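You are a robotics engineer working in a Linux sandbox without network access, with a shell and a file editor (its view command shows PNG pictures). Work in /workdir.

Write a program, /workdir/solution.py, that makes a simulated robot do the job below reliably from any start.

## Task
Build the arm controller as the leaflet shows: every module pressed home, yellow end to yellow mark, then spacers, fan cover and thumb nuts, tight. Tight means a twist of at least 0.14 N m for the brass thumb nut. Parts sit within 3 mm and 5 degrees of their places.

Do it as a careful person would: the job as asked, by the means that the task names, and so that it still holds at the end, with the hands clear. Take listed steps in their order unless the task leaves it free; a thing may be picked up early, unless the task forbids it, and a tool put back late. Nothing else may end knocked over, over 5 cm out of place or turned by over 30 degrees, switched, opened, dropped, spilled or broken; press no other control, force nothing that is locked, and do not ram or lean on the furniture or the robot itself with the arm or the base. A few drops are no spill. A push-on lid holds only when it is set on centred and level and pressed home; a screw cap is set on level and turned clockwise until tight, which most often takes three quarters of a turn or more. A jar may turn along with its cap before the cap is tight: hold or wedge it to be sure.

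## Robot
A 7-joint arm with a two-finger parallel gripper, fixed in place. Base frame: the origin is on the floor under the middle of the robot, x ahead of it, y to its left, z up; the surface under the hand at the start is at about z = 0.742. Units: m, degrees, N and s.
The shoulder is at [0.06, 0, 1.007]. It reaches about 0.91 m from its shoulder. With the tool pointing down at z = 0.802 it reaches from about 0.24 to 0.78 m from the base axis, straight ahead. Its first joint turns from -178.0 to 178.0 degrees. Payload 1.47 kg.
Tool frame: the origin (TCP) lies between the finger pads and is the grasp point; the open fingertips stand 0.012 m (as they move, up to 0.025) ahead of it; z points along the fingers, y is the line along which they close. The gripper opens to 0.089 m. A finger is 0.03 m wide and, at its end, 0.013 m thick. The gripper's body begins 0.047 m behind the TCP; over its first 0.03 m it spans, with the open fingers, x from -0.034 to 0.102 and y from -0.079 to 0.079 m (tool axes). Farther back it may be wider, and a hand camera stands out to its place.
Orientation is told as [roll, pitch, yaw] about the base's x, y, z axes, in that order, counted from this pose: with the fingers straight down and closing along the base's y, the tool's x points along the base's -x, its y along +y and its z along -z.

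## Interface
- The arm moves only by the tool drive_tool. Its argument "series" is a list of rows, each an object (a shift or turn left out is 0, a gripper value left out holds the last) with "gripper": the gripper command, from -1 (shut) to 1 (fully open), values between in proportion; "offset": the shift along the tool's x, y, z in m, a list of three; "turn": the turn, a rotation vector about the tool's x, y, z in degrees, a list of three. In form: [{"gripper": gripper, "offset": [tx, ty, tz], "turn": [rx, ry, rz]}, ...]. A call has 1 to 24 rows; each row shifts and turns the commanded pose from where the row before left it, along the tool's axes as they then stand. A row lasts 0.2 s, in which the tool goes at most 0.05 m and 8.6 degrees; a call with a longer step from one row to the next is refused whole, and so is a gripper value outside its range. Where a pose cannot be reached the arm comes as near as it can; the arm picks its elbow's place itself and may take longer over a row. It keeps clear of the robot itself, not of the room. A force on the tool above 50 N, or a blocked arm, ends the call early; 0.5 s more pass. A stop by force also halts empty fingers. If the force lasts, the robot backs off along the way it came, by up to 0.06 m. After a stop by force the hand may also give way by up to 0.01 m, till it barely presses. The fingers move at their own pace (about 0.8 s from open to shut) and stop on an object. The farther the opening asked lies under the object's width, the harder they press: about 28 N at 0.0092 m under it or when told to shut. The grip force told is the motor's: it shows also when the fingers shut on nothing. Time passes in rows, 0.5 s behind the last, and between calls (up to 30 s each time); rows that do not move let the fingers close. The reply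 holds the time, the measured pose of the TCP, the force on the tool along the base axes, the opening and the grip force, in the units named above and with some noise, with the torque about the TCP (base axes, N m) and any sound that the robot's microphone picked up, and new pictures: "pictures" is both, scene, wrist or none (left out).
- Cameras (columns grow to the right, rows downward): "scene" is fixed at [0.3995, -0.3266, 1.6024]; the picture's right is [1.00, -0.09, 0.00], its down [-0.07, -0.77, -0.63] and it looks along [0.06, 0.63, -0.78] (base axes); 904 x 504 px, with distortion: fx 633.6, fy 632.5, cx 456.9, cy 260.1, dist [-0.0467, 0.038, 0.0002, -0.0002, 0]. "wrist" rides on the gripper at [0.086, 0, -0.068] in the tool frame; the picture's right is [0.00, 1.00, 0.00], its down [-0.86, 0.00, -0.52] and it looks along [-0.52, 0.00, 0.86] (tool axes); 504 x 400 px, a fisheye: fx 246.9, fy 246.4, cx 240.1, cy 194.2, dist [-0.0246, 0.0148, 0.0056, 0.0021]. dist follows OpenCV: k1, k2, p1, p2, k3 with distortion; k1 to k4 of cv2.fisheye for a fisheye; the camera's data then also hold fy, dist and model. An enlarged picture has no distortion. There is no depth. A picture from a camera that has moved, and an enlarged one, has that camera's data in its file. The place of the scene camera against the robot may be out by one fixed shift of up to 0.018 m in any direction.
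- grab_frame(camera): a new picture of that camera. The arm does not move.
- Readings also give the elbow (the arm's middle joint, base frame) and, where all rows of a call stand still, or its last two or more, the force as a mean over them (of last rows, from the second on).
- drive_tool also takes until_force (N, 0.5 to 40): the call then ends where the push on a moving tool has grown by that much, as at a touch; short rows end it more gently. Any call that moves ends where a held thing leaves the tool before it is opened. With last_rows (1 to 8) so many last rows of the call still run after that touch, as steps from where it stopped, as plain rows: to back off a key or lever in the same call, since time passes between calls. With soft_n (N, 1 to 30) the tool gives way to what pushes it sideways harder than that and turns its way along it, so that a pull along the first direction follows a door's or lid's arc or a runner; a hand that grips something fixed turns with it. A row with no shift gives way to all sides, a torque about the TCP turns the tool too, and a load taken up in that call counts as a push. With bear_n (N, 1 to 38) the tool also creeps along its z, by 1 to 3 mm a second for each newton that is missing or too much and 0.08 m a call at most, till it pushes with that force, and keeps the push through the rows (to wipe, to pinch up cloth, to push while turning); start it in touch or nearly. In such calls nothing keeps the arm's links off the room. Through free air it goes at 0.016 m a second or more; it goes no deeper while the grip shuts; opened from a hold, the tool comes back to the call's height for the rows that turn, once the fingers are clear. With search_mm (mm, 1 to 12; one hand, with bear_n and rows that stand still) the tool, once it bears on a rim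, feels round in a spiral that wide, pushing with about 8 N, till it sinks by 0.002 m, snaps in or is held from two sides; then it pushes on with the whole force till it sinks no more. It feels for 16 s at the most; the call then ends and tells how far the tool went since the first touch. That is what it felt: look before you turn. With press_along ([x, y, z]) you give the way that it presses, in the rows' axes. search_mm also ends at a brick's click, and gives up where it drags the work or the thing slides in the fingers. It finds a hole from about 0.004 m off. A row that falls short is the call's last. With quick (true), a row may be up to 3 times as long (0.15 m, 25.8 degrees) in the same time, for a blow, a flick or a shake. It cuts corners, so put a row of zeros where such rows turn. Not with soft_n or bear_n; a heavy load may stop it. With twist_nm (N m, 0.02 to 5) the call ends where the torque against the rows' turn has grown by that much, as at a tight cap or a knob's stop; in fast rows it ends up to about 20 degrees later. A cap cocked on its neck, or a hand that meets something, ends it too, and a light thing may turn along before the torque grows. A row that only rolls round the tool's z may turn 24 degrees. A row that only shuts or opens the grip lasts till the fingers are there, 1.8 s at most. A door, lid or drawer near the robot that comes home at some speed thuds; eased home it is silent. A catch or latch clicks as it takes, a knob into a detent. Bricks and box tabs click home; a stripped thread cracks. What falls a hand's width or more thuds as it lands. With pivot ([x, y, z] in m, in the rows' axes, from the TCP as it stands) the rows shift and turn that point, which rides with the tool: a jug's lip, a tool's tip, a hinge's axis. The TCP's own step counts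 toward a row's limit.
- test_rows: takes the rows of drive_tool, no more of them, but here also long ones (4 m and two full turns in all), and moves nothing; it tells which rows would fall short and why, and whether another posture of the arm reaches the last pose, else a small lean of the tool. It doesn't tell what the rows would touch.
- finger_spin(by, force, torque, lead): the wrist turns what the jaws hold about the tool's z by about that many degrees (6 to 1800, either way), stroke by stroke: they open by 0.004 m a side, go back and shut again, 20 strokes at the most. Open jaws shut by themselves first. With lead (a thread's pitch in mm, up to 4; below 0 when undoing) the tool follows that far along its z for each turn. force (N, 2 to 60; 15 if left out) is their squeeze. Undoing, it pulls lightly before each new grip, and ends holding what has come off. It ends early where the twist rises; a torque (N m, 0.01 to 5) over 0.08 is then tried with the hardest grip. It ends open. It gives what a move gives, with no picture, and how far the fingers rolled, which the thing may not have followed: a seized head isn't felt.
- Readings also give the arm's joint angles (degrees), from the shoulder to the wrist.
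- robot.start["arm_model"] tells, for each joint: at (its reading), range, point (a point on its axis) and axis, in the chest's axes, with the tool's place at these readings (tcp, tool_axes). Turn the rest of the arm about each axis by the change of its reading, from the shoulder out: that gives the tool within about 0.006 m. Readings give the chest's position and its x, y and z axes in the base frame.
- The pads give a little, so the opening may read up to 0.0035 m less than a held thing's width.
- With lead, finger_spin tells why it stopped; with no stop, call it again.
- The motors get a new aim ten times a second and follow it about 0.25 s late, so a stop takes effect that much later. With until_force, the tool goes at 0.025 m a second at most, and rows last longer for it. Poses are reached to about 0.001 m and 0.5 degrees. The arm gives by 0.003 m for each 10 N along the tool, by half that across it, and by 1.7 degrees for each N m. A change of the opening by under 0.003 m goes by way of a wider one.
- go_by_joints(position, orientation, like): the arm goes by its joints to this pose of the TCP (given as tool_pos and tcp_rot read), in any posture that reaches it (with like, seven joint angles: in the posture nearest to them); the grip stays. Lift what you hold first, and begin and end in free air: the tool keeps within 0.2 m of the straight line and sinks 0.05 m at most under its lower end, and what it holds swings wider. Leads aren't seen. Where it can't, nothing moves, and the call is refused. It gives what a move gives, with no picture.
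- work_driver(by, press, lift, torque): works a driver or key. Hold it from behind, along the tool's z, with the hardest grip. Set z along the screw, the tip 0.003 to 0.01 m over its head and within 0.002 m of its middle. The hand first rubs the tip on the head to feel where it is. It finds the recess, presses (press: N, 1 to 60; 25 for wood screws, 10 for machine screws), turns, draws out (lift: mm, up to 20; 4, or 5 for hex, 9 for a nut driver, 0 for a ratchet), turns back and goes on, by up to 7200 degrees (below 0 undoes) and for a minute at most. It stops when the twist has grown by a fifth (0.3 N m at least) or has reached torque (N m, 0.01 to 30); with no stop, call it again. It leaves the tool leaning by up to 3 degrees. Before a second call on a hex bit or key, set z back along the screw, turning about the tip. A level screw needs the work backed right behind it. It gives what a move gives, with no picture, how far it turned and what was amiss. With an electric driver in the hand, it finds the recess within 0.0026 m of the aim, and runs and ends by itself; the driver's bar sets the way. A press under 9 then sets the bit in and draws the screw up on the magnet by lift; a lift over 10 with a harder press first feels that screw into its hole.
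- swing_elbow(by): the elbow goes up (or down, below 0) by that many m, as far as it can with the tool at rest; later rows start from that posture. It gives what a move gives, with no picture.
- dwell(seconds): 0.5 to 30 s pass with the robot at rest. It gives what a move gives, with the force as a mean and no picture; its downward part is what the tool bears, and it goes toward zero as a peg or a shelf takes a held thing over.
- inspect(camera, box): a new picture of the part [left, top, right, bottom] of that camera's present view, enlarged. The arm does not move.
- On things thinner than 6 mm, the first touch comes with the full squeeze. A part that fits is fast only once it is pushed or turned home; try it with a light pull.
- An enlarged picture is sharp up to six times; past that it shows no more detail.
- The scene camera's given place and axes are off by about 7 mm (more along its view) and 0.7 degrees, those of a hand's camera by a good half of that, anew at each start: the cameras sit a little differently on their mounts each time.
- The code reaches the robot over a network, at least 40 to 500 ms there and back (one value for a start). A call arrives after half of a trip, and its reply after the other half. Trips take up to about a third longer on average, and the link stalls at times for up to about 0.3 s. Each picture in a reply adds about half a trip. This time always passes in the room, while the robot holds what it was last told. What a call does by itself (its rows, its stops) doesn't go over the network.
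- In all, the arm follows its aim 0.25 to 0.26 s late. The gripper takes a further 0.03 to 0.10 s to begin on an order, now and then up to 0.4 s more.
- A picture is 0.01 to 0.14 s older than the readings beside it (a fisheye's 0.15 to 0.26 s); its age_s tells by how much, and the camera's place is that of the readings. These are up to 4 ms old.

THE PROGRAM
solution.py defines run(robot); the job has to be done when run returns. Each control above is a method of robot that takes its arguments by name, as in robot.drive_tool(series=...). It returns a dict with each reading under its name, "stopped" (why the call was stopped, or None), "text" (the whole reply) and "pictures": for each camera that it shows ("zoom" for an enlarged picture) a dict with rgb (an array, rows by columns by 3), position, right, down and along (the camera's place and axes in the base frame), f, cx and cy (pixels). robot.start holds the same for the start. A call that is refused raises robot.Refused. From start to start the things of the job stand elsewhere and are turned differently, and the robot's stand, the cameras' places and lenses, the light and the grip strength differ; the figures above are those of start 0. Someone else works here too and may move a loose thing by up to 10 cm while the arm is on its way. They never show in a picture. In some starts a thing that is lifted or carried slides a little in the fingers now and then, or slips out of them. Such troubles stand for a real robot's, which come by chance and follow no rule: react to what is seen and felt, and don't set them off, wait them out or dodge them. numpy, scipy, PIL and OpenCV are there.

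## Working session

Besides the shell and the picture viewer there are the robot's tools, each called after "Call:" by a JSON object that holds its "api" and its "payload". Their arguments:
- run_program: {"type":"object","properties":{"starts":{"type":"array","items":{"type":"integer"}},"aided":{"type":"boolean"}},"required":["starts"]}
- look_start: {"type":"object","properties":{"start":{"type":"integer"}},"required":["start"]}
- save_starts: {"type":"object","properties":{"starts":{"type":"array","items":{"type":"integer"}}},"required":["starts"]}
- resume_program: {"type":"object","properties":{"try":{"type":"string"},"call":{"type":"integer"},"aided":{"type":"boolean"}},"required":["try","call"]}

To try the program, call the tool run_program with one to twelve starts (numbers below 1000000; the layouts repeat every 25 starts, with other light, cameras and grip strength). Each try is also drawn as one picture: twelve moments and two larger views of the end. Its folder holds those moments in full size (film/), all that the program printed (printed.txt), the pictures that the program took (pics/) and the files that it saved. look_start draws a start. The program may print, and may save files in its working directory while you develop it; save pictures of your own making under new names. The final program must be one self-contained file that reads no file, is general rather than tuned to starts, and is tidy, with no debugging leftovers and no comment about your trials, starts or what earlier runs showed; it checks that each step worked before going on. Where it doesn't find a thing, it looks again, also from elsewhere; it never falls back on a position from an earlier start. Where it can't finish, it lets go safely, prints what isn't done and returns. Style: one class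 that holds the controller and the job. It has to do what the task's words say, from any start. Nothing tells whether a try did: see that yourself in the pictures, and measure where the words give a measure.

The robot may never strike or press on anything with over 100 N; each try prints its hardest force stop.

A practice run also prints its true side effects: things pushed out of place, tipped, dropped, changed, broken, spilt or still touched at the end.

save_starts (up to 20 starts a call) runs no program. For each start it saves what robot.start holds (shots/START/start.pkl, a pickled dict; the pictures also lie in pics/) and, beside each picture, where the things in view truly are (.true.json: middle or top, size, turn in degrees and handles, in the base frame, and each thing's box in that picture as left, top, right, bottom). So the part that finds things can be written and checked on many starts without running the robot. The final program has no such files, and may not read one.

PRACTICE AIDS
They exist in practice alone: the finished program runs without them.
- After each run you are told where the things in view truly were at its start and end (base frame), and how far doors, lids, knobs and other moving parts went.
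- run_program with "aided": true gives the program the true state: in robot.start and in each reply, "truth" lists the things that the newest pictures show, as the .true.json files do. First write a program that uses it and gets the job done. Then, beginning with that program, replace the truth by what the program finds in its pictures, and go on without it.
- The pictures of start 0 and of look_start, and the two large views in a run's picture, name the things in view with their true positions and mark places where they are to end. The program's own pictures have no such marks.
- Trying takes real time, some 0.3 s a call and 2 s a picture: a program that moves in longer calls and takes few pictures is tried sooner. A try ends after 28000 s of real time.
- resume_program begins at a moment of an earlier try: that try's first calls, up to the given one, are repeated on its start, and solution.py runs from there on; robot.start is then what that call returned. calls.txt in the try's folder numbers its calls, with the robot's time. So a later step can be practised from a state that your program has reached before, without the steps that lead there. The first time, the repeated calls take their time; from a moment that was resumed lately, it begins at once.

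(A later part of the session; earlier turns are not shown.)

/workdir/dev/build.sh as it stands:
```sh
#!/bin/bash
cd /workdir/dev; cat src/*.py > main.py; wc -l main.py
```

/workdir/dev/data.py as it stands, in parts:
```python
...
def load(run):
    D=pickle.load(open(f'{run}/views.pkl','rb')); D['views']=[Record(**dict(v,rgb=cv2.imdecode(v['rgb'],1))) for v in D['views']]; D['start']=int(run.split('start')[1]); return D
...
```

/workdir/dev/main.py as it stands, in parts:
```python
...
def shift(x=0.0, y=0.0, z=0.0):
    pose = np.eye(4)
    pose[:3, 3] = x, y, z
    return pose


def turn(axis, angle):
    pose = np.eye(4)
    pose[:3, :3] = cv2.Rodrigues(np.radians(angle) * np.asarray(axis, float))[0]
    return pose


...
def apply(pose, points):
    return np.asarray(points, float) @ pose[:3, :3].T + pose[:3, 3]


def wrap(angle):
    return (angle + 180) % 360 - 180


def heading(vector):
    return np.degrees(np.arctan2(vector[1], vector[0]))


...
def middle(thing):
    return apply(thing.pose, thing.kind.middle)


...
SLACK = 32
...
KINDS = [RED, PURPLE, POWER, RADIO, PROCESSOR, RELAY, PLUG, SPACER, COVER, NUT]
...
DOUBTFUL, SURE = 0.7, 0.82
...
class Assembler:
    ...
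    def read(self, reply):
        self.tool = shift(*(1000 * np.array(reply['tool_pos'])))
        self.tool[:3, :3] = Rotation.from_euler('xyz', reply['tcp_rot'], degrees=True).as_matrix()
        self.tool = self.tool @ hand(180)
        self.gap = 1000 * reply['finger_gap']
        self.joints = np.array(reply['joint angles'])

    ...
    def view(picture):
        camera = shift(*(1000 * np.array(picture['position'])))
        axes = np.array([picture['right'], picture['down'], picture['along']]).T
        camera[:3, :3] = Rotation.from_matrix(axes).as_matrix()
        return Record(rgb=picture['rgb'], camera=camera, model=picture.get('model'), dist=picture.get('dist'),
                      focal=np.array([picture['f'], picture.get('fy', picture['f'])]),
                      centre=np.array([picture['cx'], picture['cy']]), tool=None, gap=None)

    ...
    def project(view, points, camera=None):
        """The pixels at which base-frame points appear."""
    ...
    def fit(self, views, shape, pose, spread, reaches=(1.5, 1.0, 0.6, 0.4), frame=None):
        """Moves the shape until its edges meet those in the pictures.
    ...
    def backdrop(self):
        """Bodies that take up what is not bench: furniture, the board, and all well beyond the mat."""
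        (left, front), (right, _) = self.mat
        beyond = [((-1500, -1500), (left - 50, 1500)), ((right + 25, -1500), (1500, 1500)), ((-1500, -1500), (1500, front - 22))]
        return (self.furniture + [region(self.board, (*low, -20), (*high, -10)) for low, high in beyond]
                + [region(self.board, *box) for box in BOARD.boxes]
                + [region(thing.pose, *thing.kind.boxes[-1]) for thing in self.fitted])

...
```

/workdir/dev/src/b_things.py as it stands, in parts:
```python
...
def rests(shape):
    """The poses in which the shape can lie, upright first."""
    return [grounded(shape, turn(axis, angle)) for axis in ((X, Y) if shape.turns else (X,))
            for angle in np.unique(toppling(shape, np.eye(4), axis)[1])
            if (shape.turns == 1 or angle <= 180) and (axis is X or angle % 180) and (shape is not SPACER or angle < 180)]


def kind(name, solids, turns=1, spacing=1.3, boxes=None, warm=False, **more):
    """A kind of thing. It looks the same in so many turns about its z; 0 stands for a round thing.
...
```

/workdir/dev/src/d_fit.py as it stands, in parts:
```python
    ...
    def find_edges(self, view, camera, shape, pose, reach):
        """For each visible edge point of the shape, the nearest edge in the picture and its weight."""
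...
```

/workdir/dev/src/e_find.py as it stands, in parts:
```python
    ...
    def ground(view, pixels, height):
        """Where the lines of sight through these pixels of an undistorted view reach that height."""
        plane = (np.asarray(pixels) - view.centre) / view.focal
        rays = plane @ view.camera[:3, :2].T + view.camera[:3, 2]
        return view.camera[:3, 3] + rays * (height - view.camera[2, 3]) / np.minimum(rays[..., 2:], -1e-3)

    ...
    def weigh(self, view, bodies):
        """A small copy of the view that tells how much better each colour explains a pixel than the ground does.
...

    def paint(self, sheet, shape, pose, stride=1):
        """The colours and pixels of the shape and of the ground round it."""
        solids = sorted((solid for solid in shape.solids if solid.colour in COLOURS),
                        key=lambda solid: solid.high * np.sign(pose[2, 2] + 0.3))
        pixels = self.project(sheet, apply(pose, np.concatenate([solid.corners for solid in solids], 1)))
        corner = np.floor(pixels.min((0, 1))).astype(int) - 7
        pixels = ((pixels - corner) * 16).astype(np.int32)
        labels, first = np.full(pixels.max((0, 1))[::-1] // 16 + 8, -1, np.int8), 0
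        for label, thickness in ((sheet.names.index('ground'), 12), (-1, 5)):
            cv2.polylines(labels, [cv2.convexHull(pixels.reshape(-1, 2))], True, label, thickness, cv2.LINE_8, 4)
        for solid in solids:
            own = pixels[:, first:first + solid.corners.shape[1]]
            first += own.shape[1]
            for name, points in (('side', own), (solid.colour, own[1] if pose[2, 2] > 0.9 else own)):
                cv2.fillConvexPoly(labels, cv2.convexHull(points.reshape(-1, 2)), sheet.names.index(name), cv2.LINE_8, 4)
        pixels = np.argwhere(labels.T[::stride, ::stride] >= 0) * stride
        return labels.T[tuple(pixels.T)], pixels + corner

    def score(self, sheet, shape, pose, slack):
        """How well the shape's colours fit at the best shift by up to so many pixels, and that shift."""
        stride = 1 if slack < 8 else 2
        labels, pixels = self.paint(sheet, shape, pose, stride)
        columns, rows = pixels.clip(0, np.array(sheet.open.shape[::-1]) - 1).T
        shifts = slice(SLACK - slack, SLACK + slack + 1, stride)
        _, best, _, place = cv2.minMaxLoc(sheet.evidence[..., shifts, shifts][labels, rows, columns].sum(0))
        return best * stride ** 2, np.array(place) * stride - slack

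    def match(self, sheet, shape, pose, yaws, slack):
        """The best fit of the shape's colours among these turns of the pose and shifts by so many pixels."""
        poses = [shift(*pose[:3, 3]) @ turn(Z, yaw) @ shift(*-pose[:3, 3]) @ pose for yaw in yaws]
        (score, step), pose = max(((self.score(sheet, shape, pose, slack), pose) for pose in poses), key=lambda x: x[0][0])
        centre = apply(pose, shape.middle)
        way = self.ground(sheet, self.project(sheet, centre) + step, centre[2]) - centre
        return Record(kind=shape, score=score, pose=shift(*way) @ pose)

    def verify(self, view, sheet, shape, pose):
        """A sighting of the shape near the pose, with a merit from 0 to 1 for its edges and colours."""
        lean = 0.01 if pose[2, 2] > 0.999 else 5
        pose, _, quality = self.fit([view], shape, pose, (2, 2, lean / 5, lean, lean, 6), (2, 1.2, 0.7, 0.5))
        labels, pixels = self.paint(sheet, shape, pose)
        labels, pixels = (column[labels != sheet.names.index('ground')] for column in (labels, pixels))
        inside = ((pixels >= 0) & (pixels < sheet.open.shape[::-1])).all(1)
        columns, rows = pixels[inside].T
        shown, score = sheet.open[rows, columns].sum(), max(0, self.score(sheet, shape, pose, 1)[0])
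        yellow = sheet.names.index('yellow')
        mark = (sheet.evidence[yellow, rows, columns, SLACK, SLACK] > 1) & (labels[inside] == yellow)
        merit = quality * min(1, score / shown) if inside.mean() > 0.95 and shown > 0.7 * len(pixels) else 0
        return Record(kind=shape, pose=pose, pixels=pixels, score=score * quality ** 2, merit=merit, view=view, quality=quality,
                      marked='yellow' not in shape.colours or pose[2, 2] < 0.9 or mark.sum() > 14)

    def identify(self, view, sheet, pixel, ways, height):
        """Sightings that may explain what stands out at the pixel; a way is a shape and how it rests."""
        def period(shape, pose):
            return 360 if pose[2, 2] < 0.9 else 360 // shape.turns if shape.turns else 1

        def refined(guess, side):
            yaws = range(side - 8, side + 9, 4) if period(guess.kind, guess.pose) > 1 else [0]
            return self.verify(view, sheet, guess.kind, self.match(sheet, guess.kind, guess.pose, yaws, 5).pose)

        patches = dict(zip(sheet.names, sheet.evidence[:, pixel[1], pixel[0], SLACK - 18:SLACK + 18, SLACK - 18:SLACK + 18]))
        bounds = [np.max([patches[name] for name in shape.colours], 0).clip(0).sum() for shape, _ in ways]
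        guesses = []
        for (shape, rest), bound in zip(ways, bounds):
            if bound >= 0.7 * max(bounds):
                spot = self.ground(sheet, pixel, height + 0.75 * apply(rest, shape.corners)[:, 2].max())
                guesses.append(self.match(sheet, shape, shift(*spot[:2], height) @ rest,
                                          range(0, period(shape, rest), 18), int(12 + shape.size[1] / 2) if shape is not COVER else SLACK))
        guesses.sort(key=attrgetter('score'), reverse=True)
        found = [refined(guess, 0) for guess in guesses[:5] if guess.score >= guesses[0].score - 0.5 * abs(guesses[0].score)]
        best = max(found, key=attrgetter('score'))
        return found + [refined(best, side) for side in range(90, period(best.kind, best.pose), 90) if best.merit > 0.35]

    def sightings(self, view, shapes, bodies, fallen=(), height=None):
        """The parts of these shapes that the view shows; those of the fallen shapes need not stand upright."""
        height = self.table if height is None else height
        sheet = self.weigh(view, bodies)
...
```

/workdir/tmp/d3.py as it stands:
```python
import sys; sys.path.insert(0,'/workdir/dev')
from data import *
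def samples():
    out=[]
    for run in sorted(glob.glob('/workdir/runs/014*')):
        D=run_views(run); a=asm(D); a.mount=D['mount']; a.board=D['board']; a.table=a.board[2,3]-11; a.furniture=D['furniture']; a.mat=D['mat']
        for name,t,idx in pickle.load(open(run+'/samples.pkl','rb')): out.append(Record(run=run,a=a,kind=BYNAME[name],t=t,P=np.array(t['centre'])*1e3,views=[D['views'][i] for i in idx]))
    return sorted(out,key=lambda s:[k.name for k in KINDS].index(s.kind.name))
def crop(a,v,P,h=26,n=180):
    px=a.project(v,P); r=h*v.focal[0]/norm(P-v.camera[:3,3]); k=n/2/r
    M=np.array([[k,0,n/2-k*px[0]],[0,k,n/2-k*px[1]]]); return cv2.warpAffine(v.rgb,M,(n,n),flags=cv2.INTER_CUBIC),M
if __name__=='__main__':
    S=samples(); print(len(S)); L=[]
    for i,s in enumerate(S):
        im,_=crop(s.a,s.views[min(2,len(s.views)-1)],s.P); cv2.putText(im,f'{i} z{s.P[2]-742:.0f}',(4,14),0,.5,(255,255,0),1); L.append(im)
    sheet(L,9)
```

```bash
cd /workdir; python3 - <<'EOF'
p='dev/src/e_find.py'; s=open(p).read()
a=s.index('    def paint('); b=s.index('    def score(')
s=s[:a]+'''    def paint(self, sheet, shape, pose, stride=1):
        """The colours and pixels of the shape and of the ground round it."""
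        eye = apply(inv(pose), sheet.camera[:3, 3])[2]
        solids = sorted((solid for solid in shape.solids if solid.colour != 'clear'),
                        key=lambda solid: -abs(solid.high + solid.low - 2 * eye))
        pixels = self.project(sheet, apply(pose, np.concatenate([solid.corners for solid in solids], 1)))
        corner = np.floor(pixels.min((0, 1))).astype(int) - 7
        pixels = ((pixels - corner) * 16).astype(np.int32)
        labels, first = np.full(pixels.max((0, 1))[::-1] // 16 + 8, -1, np.int8), 0
        for label, thickness in ((sheet.names.index('ground'), 12), (-1, 5)):
            cv2.polylines(labels, [cv2.convexHull(pixels.reshape(-1, 2))], True, label, thickness, cv2.LINE_8, 4)
        for solid in solids:
            own = pixels[:, first:first + solid.corners.shape[1]]
            first += own.shape[1]
            for name, points in (('side', own), (solid.colour, own[1] if pose[2, 2] > 0.9 else own)):
                if solid.colour != 'pins':
                    cv2.fillConvexPoly(labels, cv2.convexHull(points.reshape(-1, 2)), sheet.names.index(name), cv2.LINE_8, 4)
        pixels = np.argwhere(labels.T[::stride, ::stride] >= 0) * stride
        return labels.T[tuple(pixels.T)], pixels + corner

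'''+s[b:]
a=s.index('    def verify('); 
s=s[:a]+'''    def verify(self, view, sheet, shape, pose):
        """A sighting of the upright shape near the pose, with a merit from 0 to 1 for its edges and colours."""
        pose, _, quality = self.fit([view], shape, pose, (2, 2, 0.002, 0.01, 0.01, 6), (2, 1.2, 0.7, 0.5))
        labels, pixels = self.paint(sheet, shape, pose)
        labels, pixels = (column[labels != sheet.names.index('ground')] for column in (labels, pixels))
        inside = ((pixels >= 0) & (pixels < sheet.open.shape[::-1])).all(1)
        columns, rows = pixels[inside].T
        shown, score = sheet.open[rows, columns].sum(), max(0, self.score(sheet, shape, pose, 1)[0])
        yellow = sheet.names.index('yellow')
        mark = (sheet.evidence[yellow, rows, columns, SLACK, SLACK] > 1) & (labels[inside] == yellow)
        merit = quality * min(1, score / shown) if inside.mean() > 0.95 and shown > 0.7 * len(pixels) else 0
        return Record(kind=shape, pose=pose, pixels=pixels, score=score * quality ** 2, merit=merit, views=[view],
                      marked='yellow' not in shape.colours or mark.sum() > 14)

    def identify(self, view, sheet, pixel, shapes):
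        """Sightings of upright parts that may explain what stands out at the pixel, the best first."""
        def period(shape):
            return 360 // shape.turns if shape.turns else 1

        def refined(guess, side):
            yaws = range(side - 8, side + 9, 4) if guess.kind.turns else [0]
            return self.verify(view, sheet, guess.kind, self.match(sheet, guess.kind, guess.pose, yaws, 5).pose)

        guesses = []
        for shape in shapes:
            spot = self.ground(sheet, pixel, self.table + 0.75 * shape.size[2])
            guesses.append(self.match(sheet, shape, shift(*spot[:2], self.table), range(0, period(shape), 18),
                                      min(SLACK, int(12 + shape.size[1] / 2))))
        guesses.sort(key=attrgetter('score'), reverse=True)
        found = [refined(guess, 0) for guess in guesses[:5] if guess.score >= guesses[0].score - 0.5 * abs(guesses[0].score)]
        best = max(found, key=attrgetter('score'))
        found += [refined(best, side) for side in range(90, period(best.kind), 90) if best.merit > 0.35]
        return sorted(found, key=attrgetter('score'), reverse=True)

    def sightings(self, view, shapes, bodies):
        """What stands out in the view: each as the upright part that it is most like, and the shapes that its colours allow."""
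        sheet, found = self.weigh(view, bodies), []
        xx, xy, yy = (ndimage.gaussian_filter(sheet.strange, 11, order) for order in ((0, 2), (1, 1), (2, 0)))
        roundness = 11 ** 2 * (-(xx + yy) / 2 - np.hypot((xx - yy) / 2, xy)) * sheet.open
        for _ in range(20):
            _, peak, _, pixel = cv2.minMaxLoc(roundness)
            if peak < 0.2:
                break
            cv2.circle(roundness, pixel, 16, 0, -1)
            patches = dict(zip(sheet.names, sheet.evidence[:, pixel[1], pixel[0], SLACK - 18:SLACK + 18, SLACK - 18:SLACK + 18]))
            bounds = [np.max([patches[name] for name in shape.colours], 0).clip(0).sum() for shape in shapes]
            suspects = [shape for shape, bound in zip(shapes, bounds) if bound >= 0.7 * max(bounds)]
            best, *others = self.identify(view, sheet, pixel, suspects)
            lead = 1 - max([other.score for other in others], default=0) / (best.score + 1)
            best.trust, best.spot, best.peak = best.merit + lead / 2 * (best.merit > 0.3), self.ground(sheet, pixel, self.table + 9), peak
            best.suspects = {shape.name: bound / max(bounds) for shape, bound in zip(shapes, bounds)}
            if all(norm(middle(best) - middle(other)) > 14 for other in found):
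                found.append(best)
                if best.merit > 0.3:
                    cv2.fillConvexPoly(roundness, cv2.convexHull(best.pixels), 0)
        return found

    def support(self, view, shape, pose):
        """The length of the picture's edges that the shape accounts for, and that of its own edges which the picture lacks."""
        scale = view.focal[0] / norm(view.camera[:3, 3] - pose[:3, 3])
        _, pixels, _, weights = self.find_edges(view, view.camera, shape, pose, max(1.5, 0.4 * scale))
        cells = np.unique(np.round(pixels / scale / 1.3), axis=0, return_inverse=True)[1].ravel()
        met = np.zeros(len(cells))
        np.maximum.at(met, cells, weights)
        return met.sum(), len(set(cells)) - met.sum()

    def lie_of(self, views, shape, point):
        """How a part of this shape lies at the point, in whichever of its rests fits all the views best."""
        sheets = [self.weigh(view, self.backdrop()) for view in views]

        def colours(pose):
            return sum(self.score(sheet, shape, pose, 3)[0] for sheet in sheets)

        guesses = []
        for rest in rests(shape):
            poses = [self.match(sheets[0], shape, shift(*point[:2], self.table) @ turn(Z, yaw) @ rest, [0], 18).pose
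                     for yaw in range(0, 360, 10 if shape.turns or abs(rest[2, 2]) < 0.9 else 360)]
            scores = np.array([colours(pose) for pose in poses])
            peaks = np.flatnonzero(scores == ndimage.maximum_filter1d(scores, 7, mode='wrap'))
            guesses += [(scores[k], poses[k]) for k in peaks]
        found = []
        for _, pose in sorted(guesses, key=lambda guess: -guess[0])[:24]:
            pose, _, quality = self.fit(views, shape, pose, (2, 2, 0.3, 1.5, 1.5, 6), (2.5, 1.5, 1, 0.6, 0.5))
            met, lacking = np.sum([self.support(view, shape, pose) for view in views], 0)
            found.append(Record(kind=shape, pose=pose, quality=quality, met=met, lacking=lacking, colour=colours(pose), views=views,
                                area=sum((self.paint(sheet, shape, pose)[0] != sheet.names.index('ground')).sum() for sheet in sheets)))
        return found
'''
open(p,'w').write(s)
EOF
dev/build.sh; cat > tmp/d6.py <<'EOF'
import os; os.environ['OMP_NUM_THREADS']=os.environ['OPENBLAS_NUM_THREADS']='1'
from d3 import *
import time
S=samples(); out={}
for i,s in list(enumerate(S))[int(sys.argv[1])::2]:
    if len(s.views)<4: continue
    a=s.a; t=time.time()
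    F=a.sightings(s.views[0],KINDS,a.backdrop()); near=min(F,key=lambda f:norm(f.spot[:2]-s.P[:2]))
    P=near.spot if norm(near.spot[:2]-s.P[:2])<20 else s.P
    R=a.lie_of(s.views[1:],s.kind,P)
    for r in R: r.views=None; r.kind=None
    out[i]=R
    others=[f for f in F if f is not near and f.trust<SURE and f.suspects[s.kind.name]>.7]
    print(i,s.kind.name[:8],s.t['tilt'],'d%.0f'%norm(near.spot[:2]-s.P[:2]),near.kind.name[:8],'t%.2f pk%.2f sus%.2f'%(near.trust,near.peak,near.suspects[s.kind.name]),'| junk',['%.2f/%.2f'%(f.peak,f.suspects[s.kind.name]) for f in others],'%.1fs'%(time.time()-t),flush=True)
pickle.dump(out,open(f'tmp/lie{sys.argv[1]}.pkl','wb'))
EOF
(python3 tmp/d6.py 0 > tmp/o0 & python3 tmp/d6.py 1 > tmp/o1; wait); sort -n tmp/o0 tmp/o1
```

```text
1243 main.py
0 red driv 102 d5 spacer t0.67 pk1.11 sus1.00 | junk ['0.74/0.99', '0.35/0.77', '0.30/0.84', '0.23/0.75'] 3.0s
2 red driv 102 d6 spacer t0.75 pk1.03 sus1.00 | junk ['0.89/0.93', '0.82/0.99', '0.49/0.72', '0.48/0.82', '0.44/1.00', '0.32/0.80', '0.20/0.92'] 3.3s
3 red driv 99 d3 spacer t1.06 pk1.04 sus1.00 | junk ['1.31/1.00'] 3.0s
4 red driv 0 d94 black ra t0.66 pk0.97 sus0.98 | junk ['1.04/1.00', '0.93/0.91', '0.74/1.00', '0.34/0.83', '0.31/1.00'] 3.2s
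5 red driv 102 d5 orange r t0.75 pk0.90 sus1.00 | junk ['1.11/1.00', '0.87/0.92', '0.86/1.00', '0.81/1.00', '0.70/0.97', '0.42/1.00', '0.31/0.81', '0.23/0.85', '0.23/1.00'] 3.3s
6 red driv 0 d6 red driv t1.01 pk0.75 sus1.00 | junk ['0.84/1.00', '0.35/0.91', '0.29/0.99'] 3.7s
7 red driv 117 d30 green pl t0.54 pk1.24 sus0.20 | junk ['0.92/0.84', '0.48/1.00', '0.45/0.84', '0.34/0.85', '0.34/1.00'] 2.7s
8 purple d 102 d4 purple d t0.45 pk1.05 sus1.00 | junk ['0.60/0.74', '0.50/0.73', '0.31/0.71'] 2.6s
9 purple d 180 d0 purple d t0.56 pk0.97 sus1.00 | junk ['0.49/0.90', '0.33/0.76'] 3.1s
10 purple d 180 d1 purple d t0.59 pk0.89 sus1.00 | junk ['0.95/0.92', '0.65/0.81', '0.23/0.88'] 3.0s
11 purple d 102 d4 purple d t0.56 pk1.13 sus1.00 | junk ['0.81/0.74', '0.79/1.00'] 2.8s
12 purple d 117 d3 purple d t0.57 pk0.92 sus1.00 | junk [] 2.4s
13 purple d 0 d3 purple d t1.09 pk1.02 sus1.00 | junk ['0.95/0.97', '0.90/0.73', '0.88/1.00', '0.83/0.92', '0.67/0.72', '0.21/0.91'] 3.1s
14 purple d 102 d3 purple d t0.58 pk0.92 sus1.00 | junk ['0.90/0.74', '0.88/1.00', '0.85/0.95', '0.69/0.75'] 2.7s
15 purple d 102 d5 purple d t0.67 pk1.11 sus1.00 | junk ['0.77/1.00', '0.45/0.70'] 3.0s
16 teal pow 0 d12 teal pow t0.97 pk0.76 sus1.00 | junk ['1.08/1.00', '0.77/1.00', '0.60/0.93', '0.35/0.87', '0.23/0.99'] 3.1s
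17 teal pow 121 d9 teal pow t0.05 pk0.48 sus1.00 | junk ['0.84/0.89', '0.46/0.74', '0.37/1.00', '0.36/0.96', '0.24/0.80', '0.22/0.91'] 3.1s
18 teal pow 121 d9 black ra t0.71 pk0.43 sus1.00 | junk ['0.38/0.99', '0.35/0.83', '0.30/0.85'] 3.1s
20 black ra 180 d7 black ra t0.78 pk0.80 sus0.99 | junk ['0.73/0.91', '0.56/0.98', '0.46/0.74', '0.41/0.78', '0.36/0.87', '0.30/0.88'] 2.9s
21 black ra 180 d7 black ra t0.86 pk0.79 sus0.87 | junk ['0.32/0.93'] 2.5s
22 blue pro 90 d15 spacer t0.00 pk0.44 sus1.00 | junk ['0.71/0.74', '0.69/1.00', '0.47/0.84', '0.33/1.00', '0.22/0.74'] 2.8s
24 blue pro 0 d15 blue pro t1.29 pk0.66 sus1.00 | junk ['0.56/0.99', '0.31/0.75'] 3.2s
25 blue pro 173 d13 blue pro t0.65 pk0.55 sus1.00 | junk ['1.04/1.00', '1.02/0.87', '0.94/0.94', '0.87/0.79', '0.22/1.00'] 2.7s
26 orange r 90 d6 orange r t0.79 pk1.08 sus1.00 | junk ['0.22/0.91'] 1.6s
27 orange r 90 d1 orange r t0.82 pk1.17 sus1.00 | junk ['0.74/0.97', '0.64/0.73', '0.47/0.98'] 1.9s
28 orange r 180 d3 orange r t1.14 pk1.15 sus1.00 | junk [] 2.1s
29 green pl 90 d3 green pl t0.76 pk1.08 sus1.00 | junk ['1.10/0.79', '0.74/0.89', '0.49/0.70'] 1.8s
30 green pl 90 d1 green pl t0.58 pk1.15 sus1.00 | junk ['1.20/0.80', '1.16/1.00', '0.58/0.89', '0.26/0.90'] 2.4s
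31 green pl 63 d3 green pl t0.84 pk0.95 sus1.00 | junk ['0.99/0.89', '0.40/0.91', '0.36/0.86', '0.28/0.94'] 2.6s
32 green pl 180 d4 green pl t1.00 pk0.85 sus1.00 | junk ['0.70/0.88', '0.57/0.89', '0.37/0.82', '0.24/0.86'] 1.7s
33 green pl 90 d0 green pl t0.48 pk1.31 sus1.00 | junk ['0.31/0.88'] 1.9s
34 green pl 90 d7 green pl t0.65 pk0.84 sus1.00 | junk ['1.02/0.87', '0.62/0.81', '0.41/0.85', '0.26/0.87'] 1.8s
35 green pl 90 d1 green pl t0.58 pk1.39 sus1.00 | junk ['1.33/1.00', '1.02/0.85', '0.52/0.72', '0.45/0.76', '0.39/0.81'] 2.4s
36 spacer 92 d9 thumb nu t0.61 pk0.67 sus1.00 | junk ['1.17/0.86'] 1.5s
37 spacer 90 d10 black ra t0.76 pk0.71 sus1.00 | junk ['0.98/1.00', '0.93/1.00', '0.71/0.81', '0.23/1.00'] 2.0s
38 spacer 90 d9 black ra t0.54 pk0.64 sus1.00 | junk ['0.74/0.91', '0.43/1.00', '0.33/1.00', '0.24/0.96'] 1.3s
39 spacer 0 d1 spacer t1.50 pk0.95 sus1.00 | junk ['0.87/1.00'] 1.9s
40 spacer 90 d8 black ra t0.59 pk0.63 sus1.00 | junk ['0.50/0.99', '0.21/0.90'] 1.9s
41 spacer 90 d8 black ra t0.53 pk0.64 sus1.00 | junk ['0.53/1.00', '0.50/0.74', '0.48/0.99', '0.38/1.00', '0.28/1.00'] 1.9s
```

```bash
cd /workdir; cat > tmp/d7.py <<'EOF'
from d3 import *
S=samples(); O={**pickle.load(open('tmp/lie0.pkl','rb')),**pickle.load(open('tmp/lie1.pkl','rb'))}
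def ok(s,r):
    K=s.kind; tilt=np.degrees(np.arccos(np.clip(r.pose[2,2],-1,1))); d=norm(apply(r.pose,K.middle)-s.P)
    dy=wrap(heading(r.pose[:,0])-s.t['yaw']); dy=min(abs(dy),180-abs(dy)) if K.turns!=1 else abs(dy)
    return abs(tilt-s.t['tilt'])<8 and d<2.6 and (dy<8 or not K.turns or abs(r.pose[2,0])>.8)
fs={'m-.5l':lambda r:r.met-.5*r.lacking,'m-l':lambda r:r.met-r.lacking,'m-2l':lambda r:r.met-2*r.lacking,'cq2':lambda r:r.colour*r.quality**2,'c':lambda r:r.colour,
'c(m-l)':lambda r:max(r.colour,0)*(r.met-r.lacking),'c.5(m-l)':lambda r:max(r.colour,0)**.5*(r.met-r.lacking),'cmq2':lambda r:r.colour*r.met*(r.met/(r.met+r.lacking))**2,'cmq4':lambda r:r.colour*r.met*(r.met/(r.met+r.lacking))**4}
for n,f in fs.items():
    bad=[i for i in sorted(O) if not ok(S[i],max(O[i],key=f))]; print(n,bad)
f=fs[sys.argv[1]]; L=[]
for i in sorted(O):
    s=S[i]; R=sorted(O[i],key=f,reverse=True); b=R[0]; w=next((r for r in R if norm(r.pose[:3,2]-b.pose[:3,2])>.4),b)
    print(i,s.kind.name[:6],s.t['tilt'],'OK' if ok(s,b) else 'has' if any(ok(s,r) for r in R) else 'none','tilt %.0f d%.1f q%.2f m%.0f l%.0f c/a %.2f'%(np.degrees(np.arccos(np.clip(b.pose[2,2],-1,1))),norm(apply(b.pose,s.kind.middle)-s.P),b.quality,b.met,b.lacking,b.colour/b.area),'| ratio %.2f'%(f(w)/f(b)))
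    if not ok(s,b):
        for v in s.views[1:]:
            im,M=crop(s.a,v,s.P,24,250); P,px,ac,ww=s.a.find_edges(v,v.camera,s.kind,b.pose,2); uv=s.a.project(v,apply(b.pose,P))@M[:,:2].T+M[:,2]
            for p,x in zip(uv,ww): cv2.circle(im,tuple(p.round().astype(int)),1,(0,255,0) if x>.4 else (255,0,255),-1)
            cv2.putText(im,str(i),(4,14),0,.5,(255,255,0),1); L.append(im)
if L: sheet(L,6)
EOF
python3 tmp/d7.py 'c.5(m-l)'
```

```text
m-.5l [18, 20, 21, 24, 31]
m-l [18, 20, 21, 24, 31]
m-2l [18, 20, 21, 24, 31]
cq2 [9, 10, 21, 31]
c [9, 10, 20, 21, 28, 31]
c(m-l) [20, 21, 31]
c.5(m-l) [20, 21, 31]
cmq2 [20, 21, 31]
cmq4 [20, 21, 31]
0 red dr 102 OK tilt 101 d0.6 q0.76 m526 l33 c/a 2.69 | ratio 0.09
2 red dr 102 OK tilt 102 d1.0 q0.64 m463 l91 c/a 2.55 | ratio 0.07
3 red dr 99 OK tilt 98 d1.1 q0.66 m493 l30 c/a 1.45 | ratio 0.25
4 red dr 0 OK tilt 1 d0.5 q0.88 m655 l11 c/a 1.86 | ratio 0.27
5 red dr 102 OK tilt 103 d0.7 q0.85 m487 l41 c/a 3.40 | ratio 0.31
6 red dr 0 OK tilt 0 d0.3 q0.90 m629 l6 c/a 2.39 | ratio 0.19
7 red dr 117 OK tilt 118 d0.5 q0.78 m499 l33 c/a 0.37 | ratio 0.00
8 purple 102 OK tilt 101 d0.4 q0.76 m504 l28 c/a 2.43 | ratio 0.12
9 purple 180 OK tilt 178 d0.6 q0.79 m379 l20 c/a 2.75 | ratio 0.15
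10 purple 180 OK tilt 178 d0.4 q0.79 m386 l9 c/a 2.75 | ratio 0.12
11 purple 102 OK tilt 101 d1.1 q0.47 m396 l124 c/a 2.61 | ratio 0.13
12 purple 117 OK tilt 117 d0.6 q0.85 m568 l6 c/a 2.07 | ratio 0.21
13 purple 0 OK tilt 1 d0.3 q0.84 m619 l17 c/a 2.46 | ratio 0.29
14 purple 102 OK tilt 102 d0.6 q0.86 m534 l13 c/a 2.52 | ratio 0.13
15 purple 102 OK tilt 102 d0.2 q0.82 m504 l11 c/a 2.39 | ratio 0.15
16 teal p 0 OK tilt 1 d1.3 q0.74 m617 l47 c/a 2.65 | ratio 0.21
17 teal p 121 OK tilt 122 d1.0 q0.57 m738 l67 c/a 2.01 | ratio 0.12
18 teal p 121 OK tilt 121 d1.2 q0.59 m692 l126 c/a 1.53 | ratio 0.16
20 black  180 has tilt 177 d1.7 q0.63 m401 l67 c/a 3.30 | ratio 0.15
21 black  180 has tilt 179 d0.2 q0.75 m469 l40 c/a 2.93 | ratio 0.21
22 blue p 90 OK tilt 88 d0.7 q0.78 m659 l89 c/a 1.85 | ratio -0.00
24 blue p 0 OK tilt 0 d2.4 q0.61 m376 l175 c/a 2.88 | ratio 0.87
25 blue p 173 OK tilt 174 d0.5 q0.84 m661 l4 c/a 2.43 | ratio -0.00
26 orange 90 OK tilt 92 d0.5 q0.75 m245 l27 c/a 2.66 | ratio 0.60
27 orange 90 OK tilt 90 d0.5 q0.78 m323 l26 c/a 3.31 | ratio 0.37
28 orange 180 OK tilt 179 d0.6 q0.75 m345 l13 c/a 2.45 | ratio 0.48
29 green  90 OK tilt 89 d0.7 q0.82 m244 l13 c/a 4.01 | ratio -0.04
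30 green  90 OK tilt 89 d0.6 q0.68 m311 l26 c/a 4.31 | ratio 0.07
31 green  63 none tilt 89 d6.3 q0.37 m162 l175 c/a 2.88 | ratio 2.59
32 green  180 OK tilt 179 d0.8 q0.78 m310 l16 c/a 3.99 | ratio 0.26
33 green  90 OK tilt 90 d0.3 q0.77 m335 l28 c/a 3.57 | ratio 0.06
34 green  90 OK tilt 90 d0.2 q0.75 m282 l14 c/a 4.21 | ratio 0.03
35 green  90 OK tilt 89 d0.5 q0.76 m282 l13 c/a 4.83 | ratio 0.14
36 spacer 92 OK tilt 91 d0.6 q0.79 m219 l5 c/a 4.07 | ratio 0.94
37 spacer 90 OK tilt 90 d0.7 q0.76 m229 l13 c/a 4.95 | ratio 0.93
38 spacer 90 OK tilt 90 d1.5 q0.82 m219 l12 c/a 5.12 | ratio 0.97
39 spacer 0 OK tilt 0 d0.2 q0.86 m205 l23 c/a 2.62 | ratio -0.00
40 spacer 90 OK tilt 90 d0.7 q0.90 m210 l0 c/a 5.19 | ratio 0.95
41 spacer 90 OK tilt 90 d0.6 q0.74 m204 l26 c/a 4.26 | ratio 0.86
```

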